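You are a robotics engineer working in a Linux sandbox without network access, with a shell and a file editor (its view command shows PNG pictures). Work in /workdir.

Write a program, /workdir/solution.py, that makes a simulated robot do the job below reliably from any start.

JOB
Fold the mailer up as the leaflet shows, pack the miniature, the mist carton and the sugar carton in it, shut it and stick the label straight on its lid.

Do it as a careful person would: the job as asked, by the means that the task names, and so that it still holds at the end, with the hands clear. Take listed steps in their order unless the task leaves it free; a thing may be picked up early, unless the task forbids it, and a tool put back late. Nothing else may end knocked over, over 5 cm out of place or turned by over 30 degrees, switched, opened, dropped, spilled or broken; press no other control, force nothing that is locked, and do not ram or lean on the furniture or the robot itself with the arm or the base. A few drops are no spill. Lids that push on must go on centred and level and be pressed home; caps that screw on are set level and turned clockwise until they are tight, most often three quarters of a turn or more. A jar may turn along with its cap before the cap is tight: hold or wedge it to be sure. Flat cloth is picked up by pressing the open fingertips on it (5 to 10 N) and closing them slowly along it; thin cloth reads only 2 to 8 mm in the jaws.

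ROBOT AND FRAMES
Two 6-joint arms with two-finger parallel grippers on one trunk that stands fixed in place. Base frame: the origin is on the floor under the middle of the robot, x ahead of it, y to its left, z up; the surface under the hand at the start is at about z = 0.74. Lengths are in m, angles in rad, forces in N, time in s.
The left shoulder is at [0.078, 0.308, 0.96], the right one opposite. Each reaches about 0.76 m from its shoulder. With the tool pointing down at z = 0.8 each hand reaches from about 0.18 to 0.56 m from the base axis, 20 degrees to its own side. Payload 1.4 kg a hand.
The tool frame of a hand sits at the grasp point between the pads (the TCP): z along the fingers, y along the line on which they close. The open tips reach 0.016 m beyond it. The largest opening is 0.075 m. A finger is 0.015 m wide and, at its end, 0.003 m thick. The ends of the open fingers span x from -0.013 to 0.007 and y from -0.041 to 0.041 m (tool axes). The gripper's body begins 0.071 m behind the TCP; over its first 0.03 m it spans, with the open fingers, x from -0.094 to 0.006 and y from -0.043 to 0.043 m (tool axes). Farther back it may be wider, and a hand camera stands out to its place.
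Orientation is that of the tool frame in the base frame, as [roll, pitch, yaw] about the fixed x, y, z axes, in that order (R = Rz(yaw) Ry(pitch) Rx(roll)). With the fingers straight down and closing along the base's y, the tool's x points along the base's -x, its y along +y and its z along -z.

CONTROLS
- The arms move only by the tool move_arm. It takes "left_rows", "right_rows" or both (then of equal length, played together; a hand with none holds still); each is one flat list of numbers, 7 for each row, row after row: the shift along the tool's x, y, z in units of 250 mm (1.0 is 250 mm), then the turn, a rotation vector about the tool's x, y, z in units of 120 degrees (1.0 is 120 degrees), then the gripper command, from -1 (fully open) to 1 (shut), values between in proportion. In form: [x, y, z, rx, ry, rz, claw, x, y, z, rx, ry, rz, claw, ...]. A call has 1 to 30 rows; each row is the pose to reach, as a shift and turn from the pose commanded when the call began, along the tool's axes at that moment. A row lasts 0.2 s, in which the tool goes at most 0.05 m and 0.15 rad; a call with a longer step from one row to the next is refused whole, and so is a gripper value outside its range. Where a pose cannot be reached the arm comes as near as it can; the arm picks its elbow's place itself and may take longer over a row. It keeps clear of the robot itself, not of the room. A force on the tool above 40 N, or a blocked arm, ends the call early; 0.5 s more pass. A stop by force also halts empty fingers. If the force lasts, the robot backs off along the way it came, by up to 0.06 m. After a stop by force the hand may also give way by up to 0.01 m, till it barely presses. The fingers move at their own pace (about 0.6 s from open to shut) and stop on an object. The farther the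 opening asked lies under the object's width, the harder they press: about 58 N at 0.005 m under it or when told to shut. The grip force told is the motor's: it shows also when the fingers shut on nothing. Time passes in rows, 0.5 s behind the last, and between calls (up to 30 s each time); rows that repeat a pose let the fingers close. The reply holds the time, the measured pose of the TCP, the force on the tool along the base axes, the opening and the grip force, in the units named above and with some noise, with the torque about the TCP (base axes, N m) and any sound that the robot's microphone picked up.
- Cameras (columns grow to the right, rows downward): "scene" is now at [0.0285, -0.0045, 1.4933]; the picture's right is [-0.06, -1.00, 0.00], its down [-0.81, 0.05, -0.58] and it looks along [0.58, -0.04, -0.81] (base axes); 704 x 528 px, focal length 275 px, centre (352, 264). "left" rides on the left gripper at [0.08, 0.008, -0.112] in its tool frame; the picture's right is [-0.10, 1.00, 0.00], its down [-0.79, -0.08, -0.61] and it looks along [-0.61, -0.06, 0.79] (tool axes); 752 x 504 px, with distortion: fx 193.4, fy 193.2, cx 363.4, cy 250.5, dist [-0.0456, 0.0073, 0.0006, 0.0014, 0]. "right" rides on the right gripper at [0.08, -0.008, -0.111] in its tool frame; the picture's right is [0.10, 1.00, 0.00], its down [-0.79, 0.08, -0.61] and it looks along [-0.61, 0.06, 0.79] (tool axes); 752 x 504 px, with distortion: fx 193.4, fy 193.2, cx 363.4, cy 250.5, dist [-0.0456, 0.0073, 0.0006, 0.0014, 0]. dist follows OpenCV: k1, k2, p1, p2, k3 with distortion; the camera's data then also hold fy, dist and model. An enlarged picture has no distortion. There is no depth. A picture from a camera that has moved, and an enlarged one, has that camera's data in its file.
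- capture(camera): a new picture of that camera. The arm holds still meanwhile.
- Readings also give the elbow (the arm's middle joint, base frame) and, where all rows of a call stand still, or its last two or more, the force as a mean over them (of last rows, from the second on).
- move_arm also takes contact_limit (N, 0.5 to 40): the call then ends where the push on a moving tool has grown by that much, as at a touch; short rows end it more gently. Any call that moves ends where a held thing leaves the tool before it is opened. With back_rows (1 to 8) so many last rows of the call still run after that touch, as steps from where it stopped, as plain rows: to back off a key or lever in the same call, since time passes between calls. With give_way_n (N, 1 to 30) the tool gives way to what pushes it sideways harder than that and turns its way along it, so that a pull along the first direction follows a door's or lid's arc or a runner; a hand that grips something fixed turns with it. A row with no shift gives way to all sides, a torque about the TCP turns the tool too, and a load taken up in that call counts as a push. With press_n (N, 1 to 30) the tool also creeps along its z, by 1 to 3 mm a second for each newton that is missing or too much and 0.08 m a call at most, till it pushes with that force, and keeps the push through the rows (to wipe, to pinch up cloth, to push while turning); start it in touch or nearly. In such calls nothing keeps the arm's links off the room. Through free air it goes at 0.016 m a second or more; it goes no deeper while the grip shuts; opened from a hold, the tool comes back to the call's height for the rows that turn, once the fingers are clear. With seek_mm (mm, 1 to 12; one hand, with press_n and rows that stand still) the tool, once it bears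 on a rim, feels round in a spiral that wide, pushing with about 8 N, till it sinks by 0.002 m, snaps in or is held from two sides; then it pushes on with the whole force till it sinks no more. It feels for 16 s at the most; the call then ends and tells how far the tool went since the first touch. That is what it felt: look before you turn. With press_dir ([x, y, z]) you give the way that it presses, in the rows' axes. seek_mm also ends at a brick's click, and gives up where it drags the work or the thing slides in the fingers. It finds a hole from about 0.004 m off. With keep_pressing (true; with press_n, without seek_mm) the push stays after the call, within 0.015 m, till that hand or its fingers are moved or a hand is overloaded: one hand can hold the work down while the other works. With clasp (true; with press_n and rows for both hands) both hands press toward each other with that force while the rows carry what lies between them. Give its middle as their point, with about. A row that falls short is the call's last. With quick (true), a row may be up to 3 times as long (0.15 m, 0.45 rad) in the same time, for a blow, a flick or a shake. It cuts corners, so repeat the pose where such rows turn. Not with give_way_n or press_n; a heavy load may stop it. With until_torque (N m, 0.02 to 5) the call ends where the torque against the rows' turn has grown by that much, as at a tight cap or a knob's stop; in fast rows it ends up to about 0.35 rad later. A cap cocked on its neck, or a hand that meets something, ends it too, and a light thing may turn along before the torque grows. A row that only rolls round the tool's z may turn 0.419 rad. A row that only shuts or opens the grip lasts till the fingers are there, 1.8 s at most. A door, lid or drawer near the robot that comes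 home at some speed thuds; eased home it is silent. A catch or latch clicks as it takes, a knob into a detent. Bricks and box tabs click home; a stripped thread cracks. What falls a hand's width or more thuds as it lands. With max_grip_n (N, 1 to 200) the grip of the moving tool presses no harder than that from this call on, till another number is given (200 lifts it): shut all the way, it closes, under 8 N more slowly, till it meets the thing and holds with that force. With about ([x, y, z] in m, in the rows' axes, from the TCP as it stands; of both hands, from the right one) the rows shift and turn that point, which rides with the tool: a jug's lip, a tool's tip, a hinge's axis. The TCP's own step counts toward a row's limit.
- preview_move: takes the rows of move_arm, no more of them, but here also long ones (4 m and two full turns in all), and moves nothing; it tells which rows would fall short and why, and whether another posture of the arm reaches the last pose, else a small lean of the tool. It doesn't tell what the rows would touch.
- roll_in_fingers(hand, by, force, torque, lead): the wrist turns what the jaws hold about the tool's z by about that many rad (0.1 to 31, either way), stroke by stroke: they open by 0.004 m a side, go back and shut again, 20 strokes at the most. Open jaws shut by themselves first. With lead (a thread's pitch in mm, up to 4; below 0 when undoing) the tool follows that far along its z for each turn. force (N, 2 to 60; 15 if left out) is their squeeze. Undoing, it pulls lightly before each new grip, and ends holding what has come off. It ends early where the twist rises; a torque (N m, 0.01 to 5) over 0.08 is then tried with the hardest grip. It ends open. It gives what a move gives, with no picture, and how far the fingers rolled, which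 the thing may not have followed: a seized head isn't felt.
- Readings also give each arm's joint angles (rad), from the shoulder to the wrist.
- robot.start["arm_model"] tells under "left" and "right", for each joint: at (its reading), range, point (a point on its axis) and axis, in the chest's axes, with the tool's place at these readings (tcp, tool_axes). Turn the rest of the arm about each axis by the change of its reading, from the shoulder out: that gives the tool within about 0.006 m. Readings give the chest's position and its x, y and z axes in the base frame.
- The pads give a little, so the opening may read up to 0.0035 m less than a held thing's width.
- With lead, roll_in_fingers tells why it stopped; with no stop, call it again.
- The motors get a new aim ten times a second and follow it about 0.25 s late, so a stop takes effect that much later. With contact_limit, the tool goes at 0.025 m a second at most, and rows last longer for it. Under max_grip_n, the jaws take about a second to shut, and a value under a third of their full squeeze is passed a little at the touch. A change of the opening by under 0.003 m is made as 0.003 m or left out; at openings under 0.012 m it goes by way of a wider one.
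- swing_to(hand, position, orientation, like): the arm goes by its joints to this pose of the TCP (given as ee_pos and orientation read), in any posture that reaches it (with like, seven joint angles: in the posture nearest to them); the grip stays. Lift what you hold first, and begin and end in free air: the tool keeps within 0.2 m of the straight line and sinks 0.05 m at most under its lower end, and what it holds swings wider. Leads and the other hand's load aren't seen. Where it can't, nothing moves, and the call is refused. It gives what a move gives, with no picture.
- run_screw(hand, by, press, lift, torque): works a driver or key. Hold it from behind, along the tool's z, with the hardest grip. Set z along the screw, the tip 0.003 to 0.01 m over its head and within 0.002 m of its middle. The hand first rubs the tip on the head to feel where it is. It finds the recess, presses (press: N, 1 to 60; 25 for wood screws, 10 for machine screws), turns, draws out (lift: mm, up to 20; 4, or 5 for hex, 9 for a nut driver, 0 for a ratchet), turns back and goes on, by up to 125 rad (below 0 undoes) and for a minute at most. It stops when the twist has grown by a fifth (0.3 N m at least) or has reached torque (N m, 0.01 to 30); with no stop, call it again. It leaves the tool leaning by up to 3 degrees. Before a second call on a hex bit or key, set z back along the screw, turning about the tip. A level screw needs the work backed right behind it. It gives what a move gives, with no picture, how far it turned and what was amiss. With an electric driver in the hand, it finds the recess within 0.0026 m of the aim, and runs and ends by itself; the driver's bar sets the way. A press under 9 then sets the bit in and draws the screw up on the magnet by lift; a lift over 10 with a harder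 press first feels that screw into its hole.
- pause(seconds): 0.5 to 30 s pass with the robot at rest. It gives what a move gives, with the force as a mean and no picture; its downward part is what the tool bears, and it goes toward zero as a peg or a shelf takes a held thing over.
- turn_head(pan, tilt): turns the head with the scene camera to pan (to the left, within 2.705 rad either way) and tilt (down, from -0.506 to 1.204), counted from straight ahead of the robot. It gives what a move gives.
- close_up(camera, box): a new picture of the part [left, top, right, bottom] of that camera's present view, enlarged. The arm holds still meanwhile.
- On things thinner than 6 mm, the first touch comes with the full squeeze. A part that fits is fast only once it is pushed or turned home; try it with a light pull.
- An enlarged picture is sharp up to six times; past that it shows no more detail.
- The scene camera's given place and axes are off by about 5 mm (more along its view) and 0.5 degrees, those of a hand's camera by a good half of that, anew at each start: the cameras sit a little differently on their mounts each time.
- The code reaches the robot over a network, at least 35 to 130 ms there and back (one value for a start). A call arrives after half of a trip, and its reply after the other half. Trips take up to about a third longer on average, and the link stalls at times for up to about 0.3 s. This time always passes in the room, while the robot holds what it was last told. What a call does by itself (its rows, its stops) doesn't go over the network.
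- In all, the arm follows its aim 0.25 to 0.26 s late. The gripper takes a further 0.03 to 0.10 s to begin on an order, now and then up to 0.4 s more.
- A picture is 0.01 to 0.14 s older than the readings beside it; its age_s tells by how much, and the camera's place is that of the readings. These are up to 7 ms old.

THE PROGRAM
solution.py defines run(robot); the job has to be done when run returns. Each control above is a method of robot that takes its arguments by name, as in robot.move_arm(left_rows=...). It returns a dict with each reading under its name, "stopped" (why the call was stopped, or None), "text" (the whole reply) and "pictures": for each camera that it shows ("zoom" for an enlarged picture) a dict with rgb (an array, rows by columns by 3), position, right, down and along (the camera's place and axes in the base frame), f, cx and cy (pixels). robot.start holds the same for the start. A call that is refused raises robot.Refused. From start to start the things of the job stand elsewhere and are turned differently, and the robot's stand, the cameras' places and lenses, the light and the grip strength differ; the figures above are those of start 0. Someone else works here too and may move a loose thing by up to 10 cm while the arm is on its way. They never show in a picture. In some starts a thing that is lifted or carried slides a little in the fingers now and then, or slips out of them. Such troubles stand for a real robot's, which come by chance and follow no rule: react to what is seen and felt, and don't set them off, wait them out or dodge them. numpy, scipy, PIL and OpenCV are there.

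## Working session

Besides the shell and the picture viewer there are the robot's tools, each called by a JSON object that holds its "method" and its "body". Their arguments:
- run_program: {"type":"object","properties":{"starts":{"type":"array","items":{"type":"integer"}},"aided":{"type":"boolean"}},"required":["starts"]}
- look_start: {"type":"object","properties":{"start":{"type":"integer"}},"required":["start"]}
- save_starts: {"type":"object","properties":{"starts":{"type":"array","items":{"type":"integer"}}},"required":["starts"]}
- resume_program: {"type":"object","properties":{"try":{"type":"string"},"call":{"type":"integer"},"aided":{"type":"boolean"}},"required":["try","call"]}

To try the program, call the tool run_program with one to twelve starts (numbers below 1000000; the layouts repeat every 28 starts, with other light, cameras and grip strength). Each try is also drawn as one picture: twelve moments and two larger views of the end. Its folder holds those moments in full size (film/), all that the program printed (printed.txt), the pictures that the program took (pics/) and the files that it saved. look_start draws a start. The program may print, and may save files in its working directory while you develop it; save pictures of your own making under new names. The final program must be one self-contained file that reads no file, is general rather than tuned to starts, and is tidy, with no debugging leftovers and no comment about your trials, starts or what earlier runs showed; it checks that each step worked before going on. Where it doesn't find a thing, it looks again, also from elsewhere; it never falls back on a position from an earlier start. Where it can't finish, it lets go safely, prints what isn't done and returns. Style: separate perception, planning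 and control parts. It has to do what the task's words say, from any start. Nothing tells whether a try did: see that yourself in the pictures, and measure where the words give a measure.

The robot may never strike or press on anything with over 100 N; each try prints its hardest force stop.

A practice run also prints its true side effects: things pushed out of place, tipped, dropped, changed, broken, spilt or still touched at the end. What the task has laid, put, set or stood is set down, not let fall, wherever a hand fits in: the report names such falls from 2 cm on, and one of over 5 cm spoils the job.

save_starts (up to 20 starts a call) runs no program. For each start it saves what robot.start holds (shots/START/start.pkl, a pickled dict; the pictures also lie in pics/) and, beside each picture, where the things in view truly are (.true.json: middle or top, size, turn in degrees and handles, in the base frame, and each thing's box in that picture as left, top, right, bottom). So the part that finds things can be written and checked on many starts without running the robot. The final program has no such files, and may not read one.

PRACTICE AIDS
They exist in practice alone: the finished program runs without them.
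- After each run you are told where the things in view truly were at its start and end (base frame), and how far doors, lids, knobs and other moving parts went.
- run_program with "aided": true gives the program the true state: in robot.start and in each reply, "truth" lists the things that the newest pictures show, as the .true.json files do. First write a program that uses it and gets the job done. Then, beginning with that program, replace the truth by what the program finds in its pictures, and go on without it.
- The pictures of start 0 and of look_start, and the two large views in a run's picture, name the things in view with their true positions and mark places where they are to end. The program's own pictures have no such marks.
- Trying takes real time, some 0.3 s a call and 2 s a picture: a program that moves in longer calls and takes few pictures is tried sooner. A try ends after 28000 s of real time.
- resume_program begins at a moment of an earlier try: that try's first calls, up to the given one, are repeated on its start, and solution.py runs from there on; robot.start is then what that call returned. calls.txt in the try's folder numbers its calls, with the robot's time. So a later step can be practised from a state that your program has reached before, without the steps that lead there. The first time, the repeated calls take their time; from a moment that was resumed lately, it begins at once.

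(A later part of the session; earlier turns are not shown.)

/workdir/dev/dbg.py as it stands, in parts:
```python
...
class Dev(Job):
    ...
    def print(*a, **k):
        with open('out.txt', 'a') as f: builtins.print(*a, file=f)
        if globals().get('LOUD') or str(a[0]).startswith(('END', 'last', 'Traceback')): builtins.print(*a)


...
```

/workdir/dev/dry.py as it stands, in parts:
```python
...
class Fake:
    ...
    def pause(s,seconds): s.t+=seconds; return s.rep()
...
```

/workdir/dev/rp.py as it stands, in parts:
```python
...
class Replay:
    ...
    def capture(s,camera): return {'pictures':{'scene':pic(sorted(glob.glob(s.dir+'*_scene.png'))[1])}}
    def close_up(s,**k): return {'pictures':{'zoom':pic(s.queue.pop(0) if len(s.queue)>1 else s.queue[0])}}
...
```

View /workdir/pics/m.png

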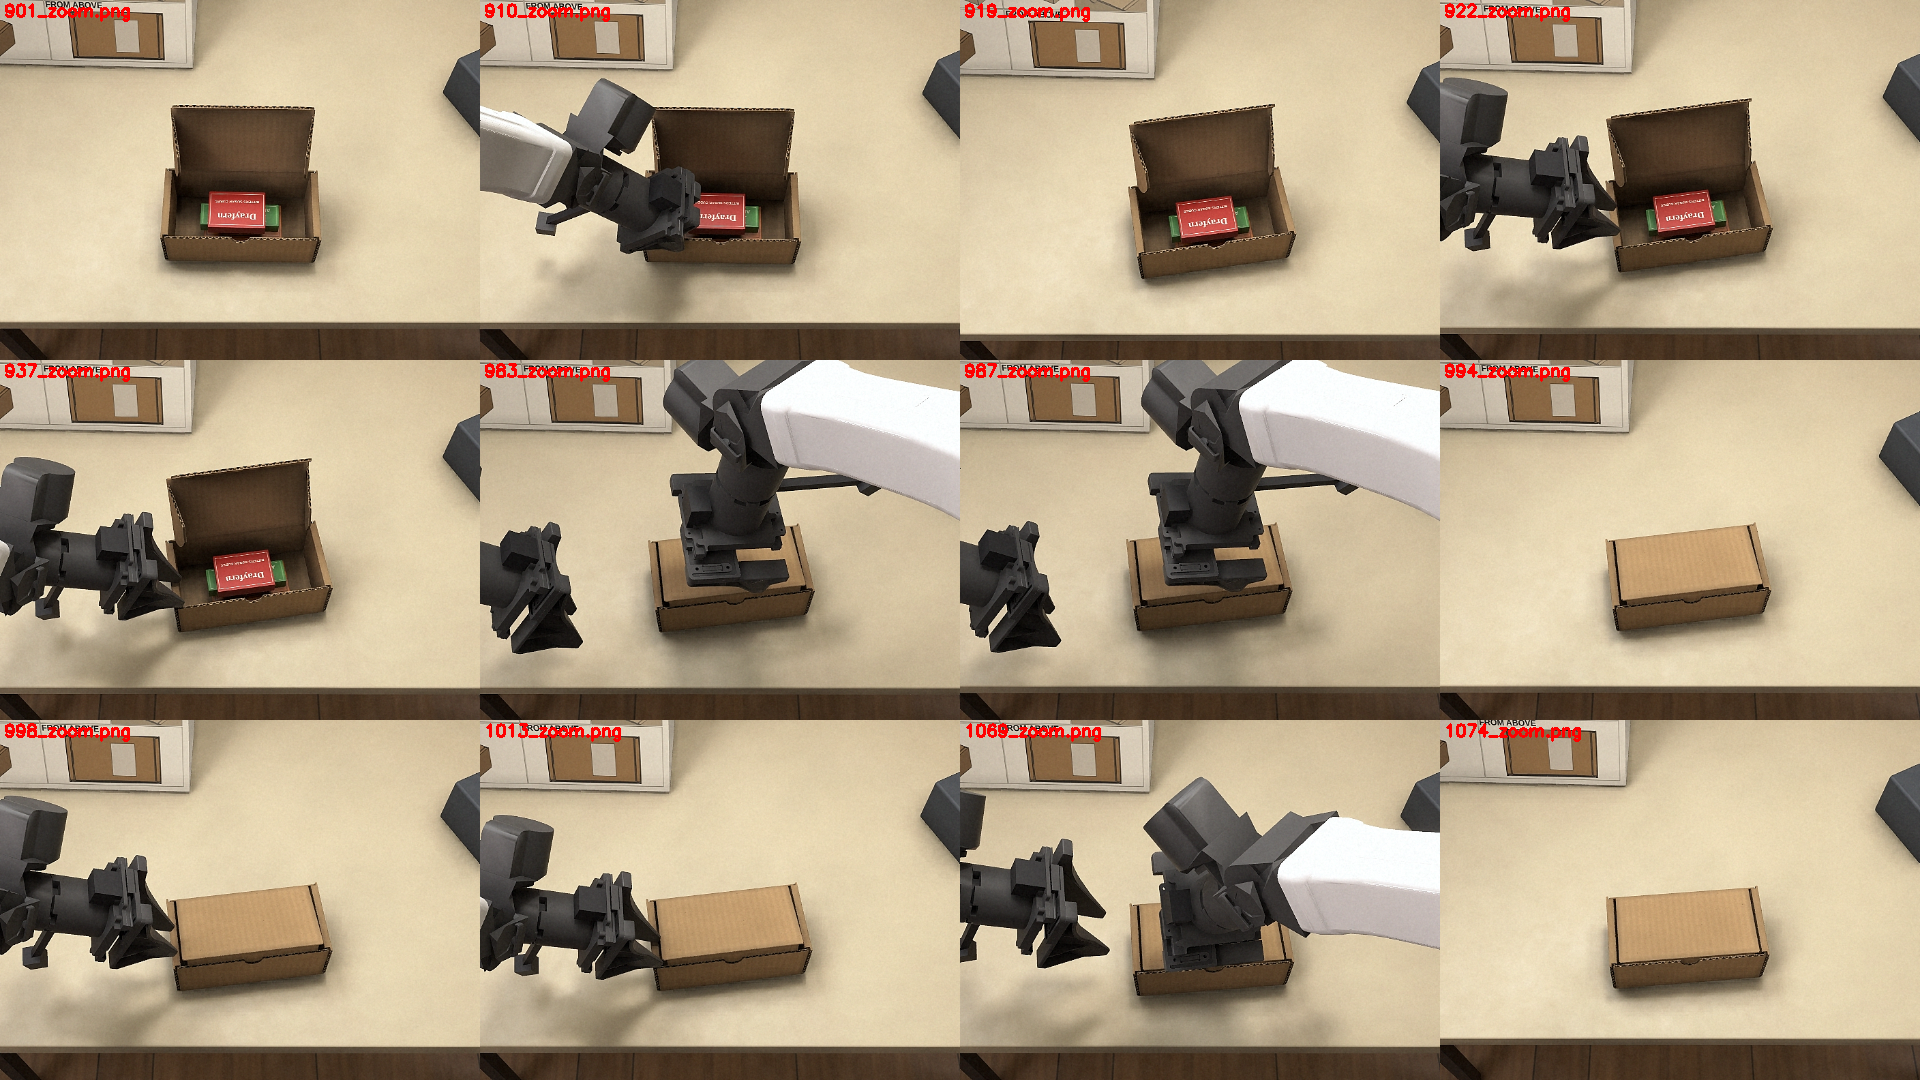

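```bash
cd /workdir && sed -n '2379,2446p;2544,2635p' solution.py; grep -n -A9 -E "^def (on_side_top|over_flap|on_lid)\(" solution.py; cat dev/dbg.py | head -120
```

```text
class Job:
    """What is known of the things on the table, and the way through the steps."""

    def __init__(self, robot):
        self.rig = Rig(robot)
        self.hands = [Hand(self, hand) for hand in HANDS]
        self.box = self.table = self.label = self.tint = self.laid = None
        self.recognised = False
        self.tilt = self.skew = 0.
        self.cartons, self.held, self.packed = {}, {}, []
        self.undone = [step.name for step in STEPS]

    @property
    def models(self):
        return {hand: arm.model for hand, arm in self.rig.arms.items()}

    def obstacles(self, hand, without=None, carrying=True, mailer=None):
        points = (mailer or [self.box.points]) + [carton.points for name, carton in self.cartons.items() if name != without]
        other = np.vstack(self.rig.arms[HANDS[hand == 'left']].parts)
        cargo = self.held[hand].points if carrying and hand in self.held else np.zeros((0, 3))
        return Obstacles(self.models[hand], self.table, np.vstack(points), other, cargo)

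    def look(self, point, size):
        view = self.rig.look(point, size)
        view.balance(self.tint)
        return view

    def evidence(self, size):
        arms = [part for arm in self.rig.arms.values() for part in arm.parts]
        return Evidence(self.look(self.box.frame(mm(0, 50, 40)), size), self.table, arms)

    def observe(self, doubts=(), **expected):
        """Look where the mailer is and how it is folded, farther round if it is not as expected; gives the picture."""
        self.box = self.box.folded(**expected)
        for again in (True, True, False):
            evidence = self.evidence(0.46)
            seen = see_mailer(evidence, self.box, doubts)
            mismatch = evidence.mismatch(seen)
            if again and mismatch > 0.1:
                self.box = search_mailer(self.evidence(0.8), self.box)
            elif again and np.linalg.norm(seen.frame.p - self.box.frame.p) > 0.025:
                self.box = Mailer(seen.frame, self.box.angles)
            else:
                self.box, self.recognised = seen, mismatch < 0.15
                return evidence.view

    def back_angle(self):
        """How far the back wall is up, told by the lid on it, which is either straight or bent back."""
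        evidence, known = self.evidence(0.46), {'front': 90, 'flap': 0, 'lid': -25 if self.box.angles['lid'] < -12 else 0}
        seen = max((fit_mailer(evidence, self.box.folded(back=angle, **known), ['back'], 16) for angle in (0, 40, 90)), key=evidence.score)
        if abs(seen.angles['back'] - self.box.angles['back']) > 8:
            self.box = seen
        return seen.angles['back']

    def lies_flat(self, panel):
        """Whether the picture clearly shows a panel lying that should stand upright."""
        evidence = self.evidence(0.46)
        return evidence.score(self.box.folded(**{panel: 0})) > evidence.score(self.box.folded(**{panel: 85})) + 1000

    def label_offset(self, expected):
        """How the held label lies in the frame, counted from the mailer's, where it should be."""
        offset = label_offset(self.look(self.box.frame(expected.p), 0.25), self.box.frame @ expected)
        if offset is None and find_label(self.look(self.label.p, 0.22)):
            self.held.clear()
            raise Trouble('the label has stayed on its feeder')
        return offset

    def overlook(self, pan, tilt):
    def stand_back(self):
        """Park the hands; the left one waits for the right if that bars its way."""
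        with suppress(Trouble):
            self.hands[0].park()
        for hand in self.hands[::-1]:
            hand.park()

    def let_go(self, doubts=()):
        """Put back a carton that is in the jaws, and take both hands off the mailer, whose creases in doubt may be at any angle."""
        self.rig.brace, cargo = None, self.held.get('left')
        if cargo and self.hands[0].holds(1000 * cargo.size[1]):
            put_down(self, cargo.source.frame)
        self.held.pop('left', None)
        with suppress(Trouble):
            self.rig.move(0.06, **{name: [arm.aim.eased] for name, arm in self.rig.arms.items()})
        for hand in self.hands:
            if hand.name not in self.held:
                with suppress(Trouble):
                    hand.within(Frame()).withdraw()
        self.observe(doubts)
        self.stand_back()

    def clear_cartons(self, places, demands):
        """Put aside the cartons that are in the way or could not be taken beside the open mailer; gives one that no hand gets at."""
        path = slide_path(self.box, places[0], self.table)
        now = np.vstack([*path(Mailer(Frame(), self.box.angles).points[::2]), places[0](demands[0].footprint)])
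        later = np.vstack([now, *(place(step.footprint) for place, step in zip(places, demands))])
        open_mailer = [place(step.shape.points) for place, step in zip(places, demands) if step.fetches]
        barred = None
        for name in sorted(self.cartons, key=lambda name: np.linalg.norm(self.cartons[name].frame.p - shoulder('left'))):
            carton = self.cartons[name]
            if carton.distance(now).min() < 0.015 or not choose_grasp(self.obstacles('left', name, mailer=open_mailer), carton):
                if within_reach({hand: self.obstacles(hand, name) for hand in HANDS}, carton):
                    put_aside(self, name, (later, now), open_mailer)
                else:
                    barred = carton
        return barred

    def make_room(self, demands, reluctance):
        """Bring the mailer to a place that suits the next step, with no carton in the way. A half shut one offers no hold."""
        if self.box.stands_open and self.box.angles['lid'] > 5 and self.box.angles['flap'] > 30:
            return
        for moves in range(12):
            places = plan_places(self.box.frame, demands, reluctance + 0.5 * moves)
            stays = way_between(places[0], self.box.frame) < max(0.001, 0.004 * (moves - 5))
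            try:
                barred = self.clear_cartons(places, demands)
                if stays and not barred:
                    return
                (move_by_wall if self.box.stands_open else slide)(self, place_apart(demands[0], barred) if barred else places[0])
                self.stand_back()
            except Trouble as trouble:
                print(f'making room: {trouble}')
                self.let_go()
            self.observe()
            if not self.recognised:
                break
        raise Trouble('the mailer cannot be brought to its place')

    def work(self):
        shapes = [Mailer(Frame())]
        for step in STEPS:
            shapes.append(shapes[-1].folded(**step.usual))
        demands = [Rehearsal(self, step, shape).demands for step, shape in zip(STEPS, shapes)]
        for k, step in enumerate(STEPS):
            for attempt in range(ATTEMPTS):
                try:
                    self.make_room(demands[k:], 0.3 if attempt else 1.)
                    step.do(self)
                    self.stand_back()
                except Trouble as trouble:
                    print(f'{step.name}: {trouble}')
                    self.let_go(step.folds)
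                if step.done(self):
                    self.undone.remove(step.name)
                    break
                if not self.recognised:
                    raise Trouble(f'the mailer is out of shape at the step "{step.name}"')
            else:
                raise Trouble(f'the step "{step.name}" does not succeed')


def run(robot):
    job = Job(robot)
    try:
        job.survey()
        job.work()
    except (Trouble, robot.Refused) as trouble:
        if job.table:
            with suppress(Trouble, robot.Refused):
                job.let_go()
        print(f'The job is not finished: {trouble}. Not done: {", ".join(job.undone)}.')
985:def on_side_top(x, up=0, down=0):
986-    return pose((x, -24, 74 + up), (63, 0), 0, 30, -down * UP)
987-
988-
989:def over_flap(lid, flap, clear=0., width=72):
990-    """The front fingertip on the flap's outer face, with the push that the two creases take."""
991-    place = on('flap', (10, 245, -1.5 - clear), back=90, lid=lid, flap=flap)
992-    normal = np.interp(flap, (50, 100, 115), (0.5, 3.5, 5.5))
993-    along = (np.interp(lid, (-20, 20), (0, 150)) - normal * (42 + 90 * cos(flap))) / (90 * sin(flap))
994-    push = normal * -vec(0, cos(lid + flap), sin(lid + flap)) + along * vec(0, -sin(lid + flap), cos(lid + flap))
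995-    return pose(place, (12, 25), 0, width, push * (clear == 0), -BACK)
996-
997-
998:def on_lid(lid, lean, width, force, back=0.):
999-    """The rear fingertip pushes squarely on the lid, while the front one holds the flap back."""
1000-    place = on('lid', (10, 155, -1), back=90, lid=lid)
1001-    return pose(place, (12, lean), 0, width, back * BACK - force * vec(0, cos(lid), sin(lid)), BACK)
1002-
1003-
1004-def fingertip(place, lean=(0, 0), camera=90):
1005-    """The shut fingertips on flat card."""
1006-    return pose((*place, 3), lean, camera)
1007-


import pickle, time, traceback
np.set_printoptions(precision=4, suppress=True, linewidth=170)
TRUE_NAME = {'front wall': 'front', 'back wall': 'back', 'lid': 'lid', 'tuck flap': 'flap'}
for _s, _w in (('L', 'left'), ('R', 'right')):
    TRUE_NAME.update({f'{_w} front ear': 'front ear' + _s, f'{_w} back ear': 'back ear' + _s, f'{_w} outer wall': 'outer' + _s, f'{_w} wall top': 'top' + _s,
                      f'{_w} inner wall': 'inner' + _s, f'{_w} lid wing': 'wing' + _s})
SHORT = {n: {'front': 'F', 'back': 'B', 'lid': 'Lid', 'flap': 'Fl'}.get(n) or ''.join(w[0] for w in n[:-1].split()) + n[-1] for n in PANELS}


class Spy:
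    """Counts calls and keeps the truth."""
    def __init__(self, robot):
        self.r = robot; self.start = robot.start; self.Refused = robot.Refused; self.n = 0; self.truth = {}
    def __getattr__(self, name):
        def call(**kw):
            rep = getattr(self.r, name)(**kw); self.n += 1
            if rep.get('stopped'): print(f'#{self.n} STOP', rep['stopped'][:110])
            heard = rep.get('text', '').partition('heard')[2].split('\n')[0]
            if heard and not globals().get('Fake'): print(f'#{self.n} heard{heard[:60]}')
            if rep.get('truth'): self.truth = {t['name'].replace('mailer ', ''): t for t in rep['truth']}
            return rep
        return call


def freeze(o):
    if isinstance(o, dict): return {k: freeze(v) for k, v in o.items()}
    if isinstance(o, (list, tuple)): return type(o)(freeze(v) for v in o)
    if type(o).__name__ == 'Table': return {'__c': 'Table', **freeze({k: v for k, v in o.__dict__.items() if k != 'room'})}
    if type(o).__name__ in ('Frame', 'Aim', 'Arm', 'ArmModel', 'Mailer', 'Block', 'Table', 'Cargo'): return {'__c': type(o).__name__, **freeze(o.__dict__)}
    return o
def thaw(o):
    if isinstance(o, dict):
        d = {k: thaw(v) for k, v in o.items() if k != '__c'}
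        if o.get('__c') == 'Table': return Table(**d)
        if '__c' in o: x = object.__new__(globals()[o['__c']]); x.__dict__.update(d); return Mailer(x.frame, x.angles) if o['__c'] == 'Mailer' else x
        return d
    if isinstance(o, (list, tuple)): return type(o)(thaw(v) for v in o)
    return o
def pack_view(v):
    return dict(png=cv2.imencode('.png', v.rgb)[1].tobytes(), position=v.frame.p, right=v.frame.R[:, 0], down=v.frame.R[:, 1], along=v.frame.R[:, 2], f=v.f[0], fy=v.f[1], cx=v.centre[0], cy=v.centre[1], dist=v.dist)


class Dev(Job):
    """Takes the mailer from the truth, and logs."""
    first, last, tries, verbose, C, step = 0, 99, 1, True, None, -1
    def __init__(s, robot):
        spy = Spy(robot); s.log = []; s.shown = {}; s.sticky = {}
        st = min(map(pickle.loads, STATES), key=lambda st: abs(st['reply']['t'] - robot.start['t']) + 100 * np.abs(vec(*st['reply']['left_ee_pos']) - robot.start['left_ee_pos']).sum()) if 'STATES' in globals() else None
        if st: spy.n, spy.start = st['n'], st['reply']
        Job.__init__(s, spy)
        if st:
            s.rig.__dict__.update(thaw(st['rig'])); s.__dict__.update(thaw(st['job'])); s.hands = [Hand(s, h) for h in HANDS]; s.first = s.step; s.rig.look()
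        s.L, s.R = s.hands
    def keep(s):
        st = dict(n=s.rig.robot.n, reply={k: v for k, v in s.rig.reply.items() if k not in ('pictures', 'truth')},
                  rig=freeze({k: v for k, v in s.rig.__dict__.items() if k not in ('robot', 'reply', 'overview')}),
                  job=freeze({k: v for k, v in s.__dict__.items() if k not in ('rig', 'hands', 'L', 'R', 'log', 'demands', 'first', 'last', 'tries', 'verbose')}))
        pickle.dump(st, open(f'state{s.rig.robot.n}.pkl', 'wb'))
    def true_box(s):
        T = s.rig.robot.truth; m = T.get('mailer')
        if m is None: return None, 0, 0
        F = flat(*m['centre'][:2], m['yaw'])
        if s.C is None: s.C = s.box.frame @ F.inverse()
        s.sticky.update({TRUE_NAME[k]: t['now'] for k, t in T.items() if 'now' in t})
        return Mailer(s.C @ F, s.sticky), m['tilt'], m['centre'][2] - 0.7415
    def shot(s, tag, v=None, prior=None):
        v = v or s.look(s.box.frame(mm(0, 50, 40)), 0.46); box, tilt, z = s.true_box()
        s.log.append(dict(n=s.rig.robot.n, tag=tag, step=s.step, view=pack_view(v), tint=s.tint, true=freeze(box), tilt=tilt, prior=freeze(prior or s.box), seen=freeze(s.box), arms=freeze(s.rig.arms), T=s.rig.robot.truth, cartons=freeze(s.cartons), C=freeze(s.C)))
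        return box, tilt, z
    def tell(s, box, tilt, z):
        if box is None: return 'no truth'
        d = s.box.frame.inverse() @ box.frame; out = ''
        for n, a in box.angles.items():
            if abs(a - s.shown.get(n, 0)) > 2.5: out += f'{SHORT[n]}={a:.0f} '; s.shown[n] = a
        if np.abs(d.p).max() > 0.0025 or abs(d.yaw) > 1.5 or tilt > 1: out += f'|{d.p[0] * 1000:.0f},{d.p[1] * 1000:.0f},{d.yaw:.0f}' + (f' t{tilt}' if tilt > 1 else '')
        return out
    def now(s, hand):
        a = hand.arm; r = lambda v: ','.join(f'{x:.0f}' for x in v); B = s.box.frame.R.T; m = vec(SIDE[hand.name] * -1, 1, 1)
        return f"{hand.name[0].upper()}(e {r(-m * (B @ a.lag) * 1000)} L {r(m * (B @ a.load))} w{a.width * 1000:.0f})"
    def note(s, tag, *hands):
        if tag is None: return
        if getattr(s, 'traced', ''): print('   lag/extra', s.traced); s.traced = ''
        if not hands: print(f'#{s.rig.robot.n}', tag)
        elif s.verbose: print(f' {s.rig.robot.n + 1}', tag, *(s.now(h) for h in hands), s.tell(*s.shot(tag)))
    def evidence(s, size):
        if size > 0.5: print(f' {s.rig.robot.n} SEARCH')
        s.ev = Job.evidence(s, size); return s.ev
    def observe(s, doubts=(), **expected):
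        prior = s.box.folded(**expected); view = Job.observe(s, doubts, **expected); mis = s.ev.mismatch(s.box); del s.ev
        box, tilt, z = s.shot('observe', view, prior); t = s.tell(box, tilt, z) if box else ''; d = prior.frame.inverse() @ s.box.frame
        fresh = [TRUE_NAME[k] for k, v in s.rig.robot.truth.items() if 'now' in v]
        seen = ' '.join(f'{SHORT[n]}~{a:.0f}' for n, a in s.box.angles.items() if n in doubts or (box and n in fresh and abs(a - box.angles[n]) > 10) or (not box and abs(a - prior.angles[n]) > 8))
        moved = f'moved {d.p[0] * 1000:.0f},{d.p[1] * 1000:.0f},{d.yaw:.0f}' if np.abs(d.p).max() > 0.005 or abs(d.yaw) > 3 else ''
        if t or seen or moved or mis > 0.06: print(f' {s.rig.robot.n} obs', *filter(None, (t, seen, moved, f'MIS {mis:.2f}' * int(mis > 0.06))))
        return view
    def begin(s, k):
        s.step = k
        if k > s.last: raise Trouble('enough')
        s.keep(); print(f'== {k} {STEPS[k].name} state{s.rig.robot.n} t={s.rig.reply["t"]:.0f}')
    def trace(s, hand, extra, way): s.traced = getattr(s, 'traced', '') + f' {hand.arm.lag @ way * 1000:.0f}/{extra:.1f}'
    def main(s, body=None):
        try:
            if s.box is None: s.survey()
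            (body or s.work)()
        except Trouble as e: print('END:', e)
        except Exception: print(traceback.format_exc())
        s.keep(); print('last state', s.rig.robot.n, 't', s.rig.reply['t'])
        for i in range(0, len(s.log), 50): pickle.dump(s.log[i:i + 50], open(f'log{i:04d}.pkl', 'wb'))


def WHY(o, *aims):
    for a in aims:
        q, room = o.model.solve(a.frame); body = np.vstack([*o.model.parts(q, a.width)[1:], a.frame(o.cargo)])
        print('   why', a.tips, 'q', q.round(2), 'room %.2f things %.3f table %.3f other %.3f z %.3f plat %.3f' % (room, o.things.query(body)[0].min(), o.table.clearance(body).min(), o.other_arm.query(body)[0].min(), body[:, 2].min() - TABLE, body_room(o.model, forward(o.model.hand, q), a.width)))


if 'sys' not in globals():
    import builtins
```

```bash
cd /workdir && cat > dev/peek.py <<'E'
def run(robot):
    print(robot.start['text'][:1800])
    print(robot.pause(seconds=0.5)['text'][:900])
    robot.capture(camera='scene')
    robot.close_up(camera='scene', box=[250, 170, 430, 305])
    robot.capture(camera='left')
    robot.capture(camera='right')
E
cp dev/peek.py solution.py
```

```text
(no output)
```

{"method": "resume_program", "body": {"try": "123_start574", "call": 919, "aided": true}}

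```text
start 574: the program ran to its end; ended at 1056 s after 5 calls; force stops 1, the hardest at 102 N; side effects: none; picture: runs/124_start574/film.png
truly, at the start (base frame, m): mailer middle [0.388, -0.042, 0.741], turned -101.0 degrees; miniature middle [0.346, 0.261, 0.75], turned 169.0 degrees; mailer inside top [0.392, -0.042, 0.743], turned -101.0 degrees; mist carton middle [0.539, 0.128, 0.748], turned -150.0 degrees; sugar carton middle [0.463, 0.273, 0.748], turned 73.0 degrees; label middle [0.547, -0.418, 0.815], turned -63.0 degrees; mailer right front ear middle [0.29, -0.134, 0.741], turned to -0.0 degrees (shut 90.0, open 0.0); mailer front wall middle [0.31, -0.026, 0.741], turned to 0.0 degrees (shut 90.0, open 0.0); mailer right outer wall middle [0.363, -0.166, 0.741], turned to -0.0 degrees (shut 90.0, open 0.0); mailer left inner wall middle [0.427, 0.154, 0.741], turned to -0.0 degrees (shut 90.0, open 0.0); mailer right wall top middle [0.356, -0.202, 0.741], turned to -0.0 degrees (shut 90.0, open 0.0); mailer left wall top middle [0.42, 0.119, 0.741], turned to -0.0 degrees (shut 90.0, open 0.0); mailer left front ear middle [0.333, 0.082, 0.741], turned to -0.0 degrees (shut 90.0, open 0.0); mailer left outer wall middle [0.413, 0.083, 0.741], turned to -0.0 degrees (shut 90.0, open 0.0); mailer right inner wall middle [0.349, -0.238, 0.741], turned to -0.0 degrees (shut 90.0, open 0.0); mailer right back ear middle [0.443, -0.165, 0.741], turned to 0.0 degrees (shut 90.0, open 0.0)
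truly, at the end (base frame, m): mailer middle [0.397, -0.03, 0.741], turned -82.0 degrees; mailer lid middle [0.397, -0.03, 0.815], turned to 80.4 degrees (shut 90.0, open 0.0); mailer tuck flap middle [0.354, -0.035, 0.792], turned to 98.4 degrees (shut 90.0, open 0.0); mailer front wall middle [0.351, -0.036, 0.775], turned to 90.0 degrees (shut 90.0, open 0.0); mailer left front ear middle [0.359, 0.056, 0.773], turned to 89.6 degrees (shut 90.0, open 0.0); mailer right lid wing middle [0.405, -0.107, 0.791], turned to 100.1 degrees (shut 90.0, open 0.0); mailer right wall top middle [0.409, -0.119, 0.809], turned to 82.5 degrees (shut 90.0, open 0.0); mailer left outer wall middle [0.384, 0.063, 0.775], turned to 89.6 degrees (shut 90.0, open 0.0); mailer right inner wall middle [0.408, -0.115, 0.777], turned to 96.8 degrees (shut 90.0, open 0.0); mailer right front ear middle [0.383, -0.122, 0.773], turned to 89.4 degrees (shut 90.0, open 0.0); mailer back wall middle [0.442, -0.024, 0.775], turned to 91.1 degrees (shut 90.0, open 0.0); mailer left inner wall middle [0.385, 0.056, 0.775], turned to 85.5 degrees (shut 90.0, open 0.0); mailer right outer wall middle [0.409, -0.122, 0.775], turned to 89.6 degrees (shut 90.0, open 0.0); mailer left wall top middle [0.385, 0.06, 0.808], turned to 93.9 degrees (shut 90.0, open 0.0); mailer left lid wing middle [0.385, 0.047, 0.791], turned to 100.6 degrees (shut 90.0, open 0.0); label feeder middle [0.591, -0.395, 0.777], turned -63.0 degrees
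truly, parts that move: mailer right front ear turns from 90 (shut) to 0 (open) degrees: -0 at the start, -34.3 to 154.4 on the way, 89.4 at the end; mailer front wall turns from 90 (shut) to 0 (open) degrees: 0 at the start, 0 to 148.5 on the way, 90 at the end; mailer right outer wall turns from 90 (shut) to 0 (open) degrees: -0 at the start, -0 to 90.2 on the way, 89.6 at the end; mailer left inner wall turns from 90 (shut) to 0 (open) degrees: -0 at the start, -0 to 109.7 on the way, 85.5 at the end; mailer right wall top turns from 90 (shut) to 0 (open) degrees: -0 at the start, -0.1 to 99.1 on the way, 82.5 at the end; mailer left wall top turns from 90 (shut) to 0 (open) degrees: -0 at the start, -0.1 to 98.7 on the way, 93.9 at the end; mailer left front ear turns from 90 (shut) to 0 (open) degrees: -0 at the start, -34.2 to 155.2 on the way, 89.6 at the end; mailer left outer wall turns from 90 (shut) to 0 (open) degrees: -0 at the start, -6.6 to 90.4 on the way, 89.6 at the end
t: 1054.8
left_ee_pos: [0.3096, 0.1054, 0.7565]
left_orientation: [-2.92, 0.803, 1.996]
left_contact_force: [0.1, 0.5, 0.5]
left_moment: [-0.01, -0.03, 0.02]
left_gripper_width: 0.029
left_gripper_force: 0.0
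left_joint angles: [0.387, 0.445, 0.0, 2.534, -0.326, 0.873, -0.672]
left_elbow: [0.1841, 0.2492, 1.198]
right_ee_pos: [0.3735, -0.0476, 0.8329]
right_orientation: [-3.124, 0.201, -1.34]
right_contact_force: [-0.8, -1.5, -0.5]
right_moment: [0.05, -0.01, 0.01]
right_gripper_width: 0.0722
right_gripper_force: 0.0
right_joint angles: [0.703, 0.583, 0.0, 1.644, 0.805, 1.4, -1.087]
right_elbow: [0.1861, -0.1928, 1.1801]
left joints allow a turn about the tool's z of: [1.396, -2.967]
right joints allow a turn about the tool's z of: [3.316, -0.873]
chest position: [0.0, 0.0001, 0.96]
chest axes: [[1.0, 0.0, 0.0], [0.0, 1.0, 0.0], [0.0, 0.0, 1.0]]
head pan, tilt: [0.0, 1.098]
stops so far: 1, the hardest at 102 N
stopped in row 6 (left hand): the force on the tool passed its limit at 102 N (the readings are from after the stop); the commanded pose is now the measured one
t: 1055.8
left_ee_pos: [0.3095, 0.1054, 0.7564]
left_orientation: [-2.92, 0.803, 1.996]
left_contact_force: [-0.2, -1.1, -0.2]
left_mean force: [0.23, -0.12, -0.22]
left_moment: [-0.01, -0.01, 0.01]
left_gripper_width: 0.029
left_gripper_force: 0.0
left_joint angles: [0.387, 0.445, 0.0, 2.534, -0.325, 0.873, -0.672]
left_elbow: [0.1841, 0.2492, 1.198]
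right_ee_pos: [0.3736, -0.0477, 0.833]
right_orientation: [-3.124, 0.202, -1.34]
right_contact_force: [-2.1, -0.1, 0.6]
right_mean force: [-1.49, -1.09, -0.04]
right_moment: [0.0, -0.01, 0.01]
right_gripper_width: 0.0722
right_gripper_force: 0.0
right_joint angles: [0.703, 0.583, 0.0, 1.644, 0.805, 1.4, -1.087]
right_elbow: [0.1861, -0.1928, 1.1801]
chest position: [0.0, 0.0001, 0.96]
chest axes: [[1.0, 0.0, 0.0], [0.0, 1.0, 0.0], [0.0, 0.0, 1.0]]
head pan, tilt: [0.0, 1.098]
stops so far: 1, the hardest at 102 N
```

```bash
cd /workdir && cp dev/sol_122.py solution.py; ls runs/124_start574/pics runs/124_start574/film; python3 - <<'E'
import cv2,numpy as np,glob,os
fs=sorted(glob.glob('runs/124_start574/pics/*.png'),key=lambda f:int(os.path.basename(f).split('_')[0]))
z=[f for f in fs if 'zoom' in f][-1]; l=[f for f in fs if 'left' in f][-1]
a=cv2.imread('runs/123_start574/pics/937_zoom.png'); h,w=a.shape[:2]; a=a[int(h*.35):int(h*.85),int(w*.15):int(w*.65)]
b=cv2.imread([f for f in fs if 'scene' in f][-1]); b=b[200:380,220:460]
ims=[cv2.resize(x,(800,600),interpolation=cv2.INTER_CUBIC) for x in (a,b,cv2.imread(z),cv2.imread(l))]
cv2.imwrite('pics/m.png',np.vstack([np.hstack(ims[:2]),np.hstack(ims[2:])]))
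E
```

```text
runs/124_start574/film:
00_0s.png
01_42s.png
02_77s.png
03_139s.png
04_205s.png
05_289s.png
06_362s.png
07_497s.png
08_688s.png
09_853s.png
10_1003s.png
11_1056s.png

runs/124_start574/pics:
976_scene.json
976_scene.png
977_zoom.json
977_zoom.png
978_left.json
978_left.png
979_right.json
979_right.png
```

View /workdir/pics/m.png

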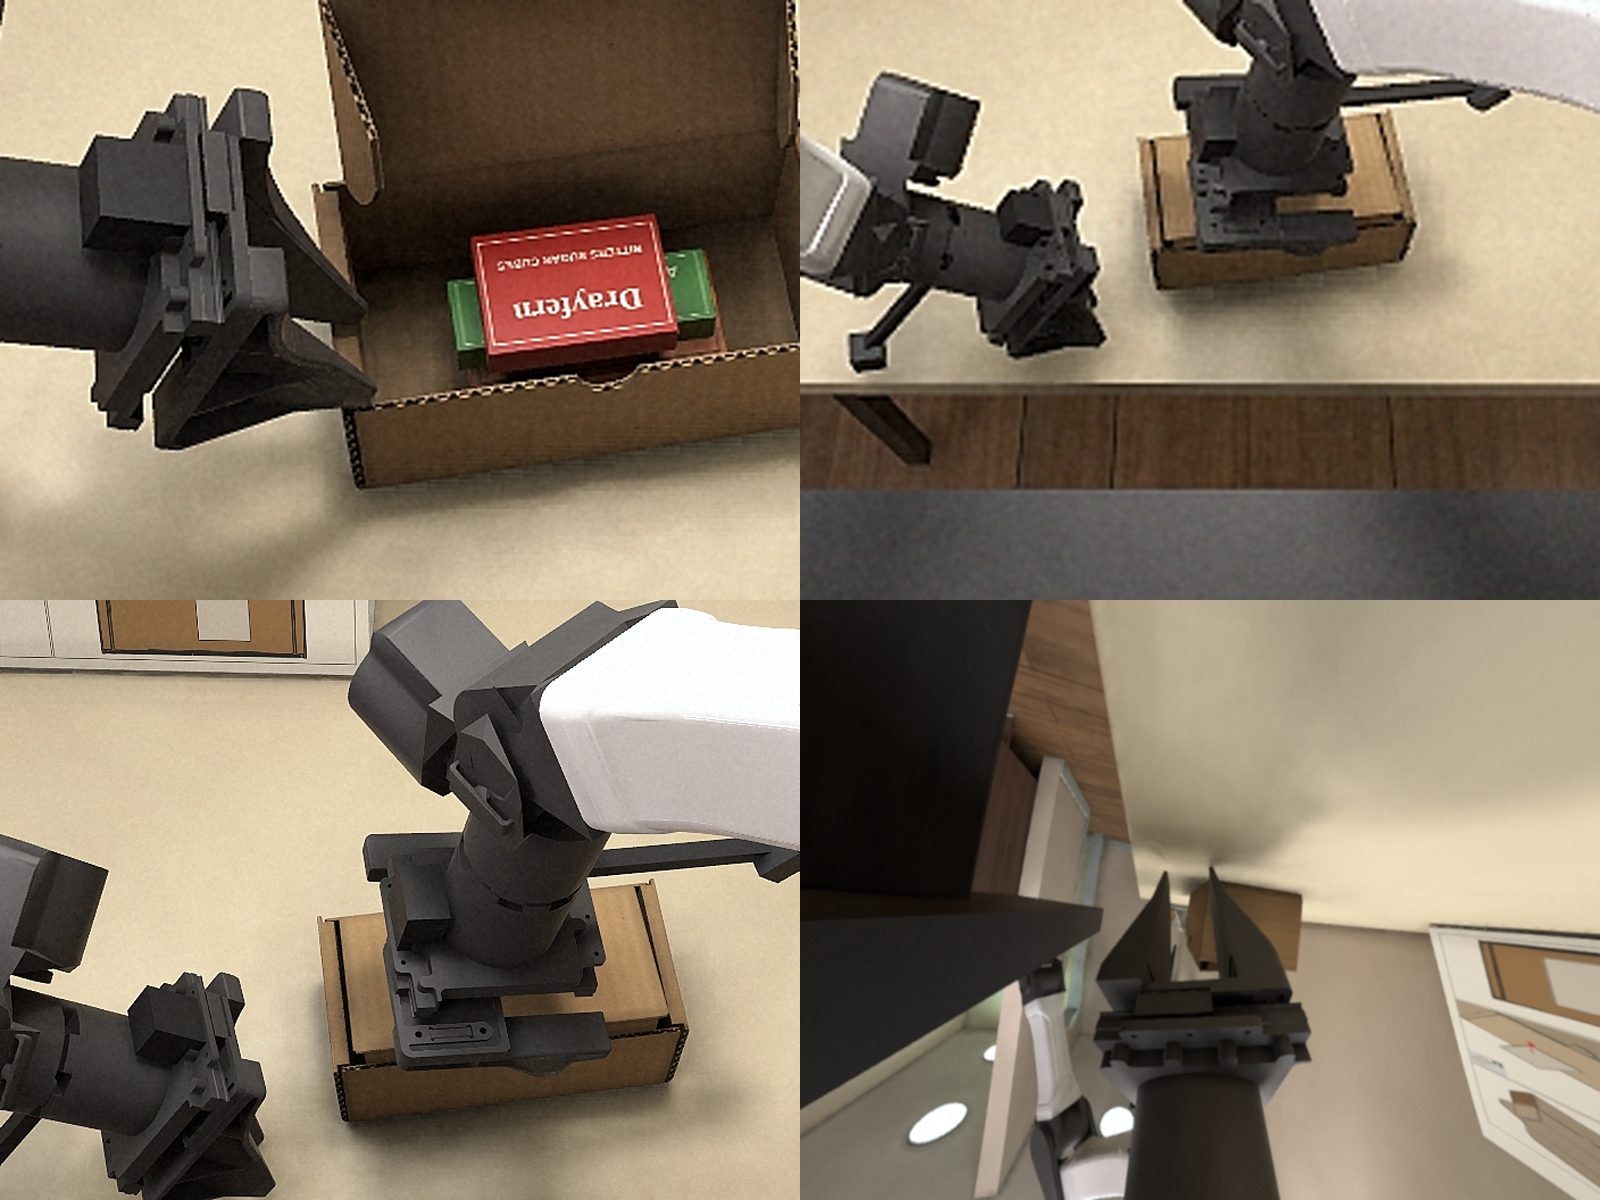

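```bash
cd /workdir && python3 - <<'E'
import glob
for d in sorted(glob.glob('runs/123_start*'))[4:11]:
    L=[l.split() for l in open(d+'/calls.txt')]; L=[(int(l[0]),float(l[1]),l[3]) for l in L if l[3]!='preview_move']
    k=[i for i,l in enumerate(L) if l[2]=='pause'][-1]
    print(d[-3:],' '.join((f'{L[i][1]-L[i-1][1]:.1f}' if L[i][2]=='move_arm' else f'[{L[i][0]}]') for i in range(k+6,min(k+62,len(L)))))
E
grep -n -E "^(STIFFNESS|FRICTION|BACKLASH|TIP|BACK|UP)\b" solution.py; grep -n -A22 "^def pose" solution.py; grep -n -A32 "^class Aim" solution.py
```

```text
569 [799] 5.0 [802] 1.3 2.2 [807] 2.9 1.3 1.2 4.3 [816] 5.7 [819] 1.5 0.9 1.1 1.1 1.3 1.3 [832] 5.2 1.3 1.1 1.7 1.5 1.3 1.1 1.2 1.1 1.1 1.1 1.1 1.5 0.9 2.1 2.5 1.9 2.9 1.4 0.9 0.9 0.9 1.9 2.7 4.7 4.4 [885] [886] [887] 3.7 1.5 0.8 1.0 1.3 1.1 1.3
570 [816] 6.9 [819] 1.4 0.9 1.0 1.2 1.2 1.4 1.5 [834] 5.0 1.4 1.3 1.8 1.6 1.4 1.2 1.3 1.2 1.2 1.2 1.2 1.9 1.2 2.0 3.1 1.3 1.1 1.0 1.0 1.9 2.8 6.5 4.5 [883] [884] [885] 6.6 1.5 1.0 1.1 1.4 1.2 1.4 3.2 4.8 [904] [905] 1.3 1.0 1.0 2.2 5.4 1.3 1.6
571 4.6 [939] 5.4 [942] 1.3 0.8 0.9 1.0 1.1 1.2 1.3 [957] 4.9 1.3 1.0 2.1 1.5 1.3 1.1 1.2 1.1 1.1 1.1 1.0 1.8 2.5 1.8 2.9 1.2 0.9 0.9 0.8 1.9 2.6 6.3 4.5 [1006] 7.0 [1009] 5.8 [1012] 2.2 2.0 0.9 0.9 2.4 6.7 6.3 [1027] [1028] [1029] 3.6 1.4 0.9 0.8 1.3
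572 5.3 [873] 5.3 [876] 1.3 0.9 1.0 1.2 1.2 1.3 1.4 [891] 5.2 1.5 1.1 1.8 1.5 1.4 1.2 1.1 1.1 1.2 1.1 1.2 2.1 2.5 2.0 3.0 1.3 0.9 1.0 0.9 2.0 2.7 4.0 5.1 [940] [941] [942] 4.4 1.6 0.9 1.0 1.8 1.2 1.3 3.2 7.0 1.1 [963] [964] 1.2 1.1 1.0 2.1 4.8
573 4.3 [961] 6.2 [964] 1.2 0.8 0.9 1.0 1.0 1.2 1.3 [979] 4.8 1.3 1.0 1.6 1.4 1.3 1.0 1.0 1.0 1.1 0.9 1.0 1.0 0.8 1.7 2.5 1.8 2.9 1.2 0.8 0.8 1.1 1.8 2.6 6.3 4.3 [1032] [1033] [1034] 5.1 1.4 0.8 0.8 1.8 1.0 1.2 3.0 4.7 [1053] [1054] 1.1 0.8 2.0 4.9
574 4.7 [850] 5.5 [853] 1.2 2.2 [858] 2.7 1.2 1.1 4.5 [867] 5.7 [870] 1.4 0.8 0.8 1.1 1.1 1.2 1.2 [885] 5.3 1.2 1.1 1.6 1.6 1.2 1.0 1.0 1.1 1.0 0.8 1.0 1.1 0.8 1.7 2.5 2.0 0.8 0.8 3.2 1.4 2.0 [930] [931] [932] [933] [934] 3.7 7.0 1.0 [941] [942] 6.3 [945]
575 [778] 5.1 [781] 1.4 0.8 0.8 1.1 1.1 1.2 1.3 [796] 4.8 1.2 1.0 1.6 1.4 1.3 1.1 1.0 1.0 1.0 1.0 1.0 1.3 2.0 1.2 2.4 1.0 1.8 2.9 1.2 0.8 0.9 0.8 1.8 2.6 6.3 4.4 [851] [852] [853] 5.0 1.5 0.8 0.7 1.3 1.0 1.2 3.0 6.3 [872] [873] 1.0 0.9 0.7 2.0
136:TIP = 0.016
139:STIFFNESS = vec(80., 80., 80., 10., 10., 10.)   # N m / rad
1351:FRICTION = vec(.0045, .012, .0095, .007, .0075, .006)   # how far each joint stays behind its command, rad
1352:BACKLASH = vec(.003, .0007, .0007, .0009, .0026, .002)
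866:def pose(at, lean=(0, 0), camera=90, width=0., push=(0, 0, 0), finger=None):
867-    """Fingertips at a place, pointing down with a lean (inward, backward).
868-
869-    camera: where the hand's camera stands, from outward (0) over the front (90) to inward (180).
870-    finger: if given, the place is that of the fingertip which lies this way."""
871-    z = unit([-np.tan(np.radians(lean[0])), np.tan(np.radians(lean[1])), -1])
872-    y = unit(np.cross(z, [cos(camera), -sin(camera), 0]))
873-    R = np.array([np.cross(y, z), y, z]).T
874-    aside = 0 if finger is None else np.sign(y @ finger) * (width / 2 + 1.5) / 1000
875-    return Aim(Frame(mm(*at) - R @ vec(0, aside, TIP), R), width / 1000, push)
876-
877-
878-def on(panel, point, **angles):
879-    """Where a point of the flat blank gets to when creases are folded."""
880-    return Mailer(Frame(), angles).place(panel)(mm(*point)) * 1000
881-
882-
883-def turning(panel, first, last):
884-    """What carries a thing along with a wall from one angle to another."""
885-    return Mailer(Frame(), {panel: last}).place(panel) @ Mailer(Frame(), {panel: first}).place(panel).inverse()
886-
887-
888-class Sweep:
818:class Aim:
819-    """A tool frame to be reached, the jaws' opening there and the force to put on what it touches."""
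820-
821-    def __init__(self, frame, width, push=(0, 0, 0)):
822-        self.frame, self.width, self.push = frame, width, np.array(push, float)
823-
824-    @property
825-    def tips(self):
826-        return self.frame(vec(0, 0, TIP))
827-
828-    def toward(self, other, s):
829-        a, b = self.frame, other.frame
830-        frame = Frame(a.p + s * (b.p - a.p), a.R @ rotv(s * logv(a.R.T @ b.R)))
831-        return Aim(frame, self.width + s * (other.width - self.width), self.push + s * (other.push - self.push))
832-
833-    def carried(self, frame):
834-        return Aim(frame @ self.frame, self.width, frame.R @ self.push)
835-
836-    def pushing(self, push):
837-        return Aim(self.frame, self.width, push)
838-
839-    def shifted(self, shift):
840-        return Aim(Frame(self.frame.p + shift, self.frame.R), self.width, self.push)
841-
842-    def tilted(self, degrees):
843-        """Turned about the x axis through the fingertips."""
844-        return self.carried(Frame(self.tips, rx(degrees)) @ Frame(-self.tips)).pushing(self.push)
845-
846-    @property
847-    def eased(self):
848-        return Aim(self.frame, self.width)
849-
850-    def opened(self, width):
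```

```bash
cd /workdir; ls dev | tr '\n' ' ' | cut -c1-2500
```

```text
all.py alldry.sh base.py cal.py calposes.py calposes0.pkl calposes1.pkl census.py chk.py cl.py clicks.py close1.py dbg.py dry.py e1.py e10.py e11.py e12.py e13.py e14.py e2.py e3.py e4.py e5.py e6.py e7.py e8.py e9.py ed.py endpics.py f1.py f2.py f3.py f4.py f5.py f6.py f7.py final.py g1.py g2.py g3.py g4.py g5.py geom.py h1.py h2.py h3.py h4.py h5.py k1.py k2.py k3.py k4.py k5.py k6.py kin.py knocks.py layouts.pkl lb.py lbhead.py light.py lp.py m1.py mc.py mc.sh mcs.sh mk.sh models.pkl mont.py ms.py n1.py n2.py o.sh off.py p13.py peek.py plans.py pp.py pt.py rp.py scan.py see.py show.sh sol_096.py sol_102.py sol_105.py sol_112.py sol_117.py sol_122.py spheres.pkl src_096 src_098 src_102 src_104 src_105 src_109 src_111 src_112 src_122 sv.py wg.py wghead.py why.py zs.py 
```

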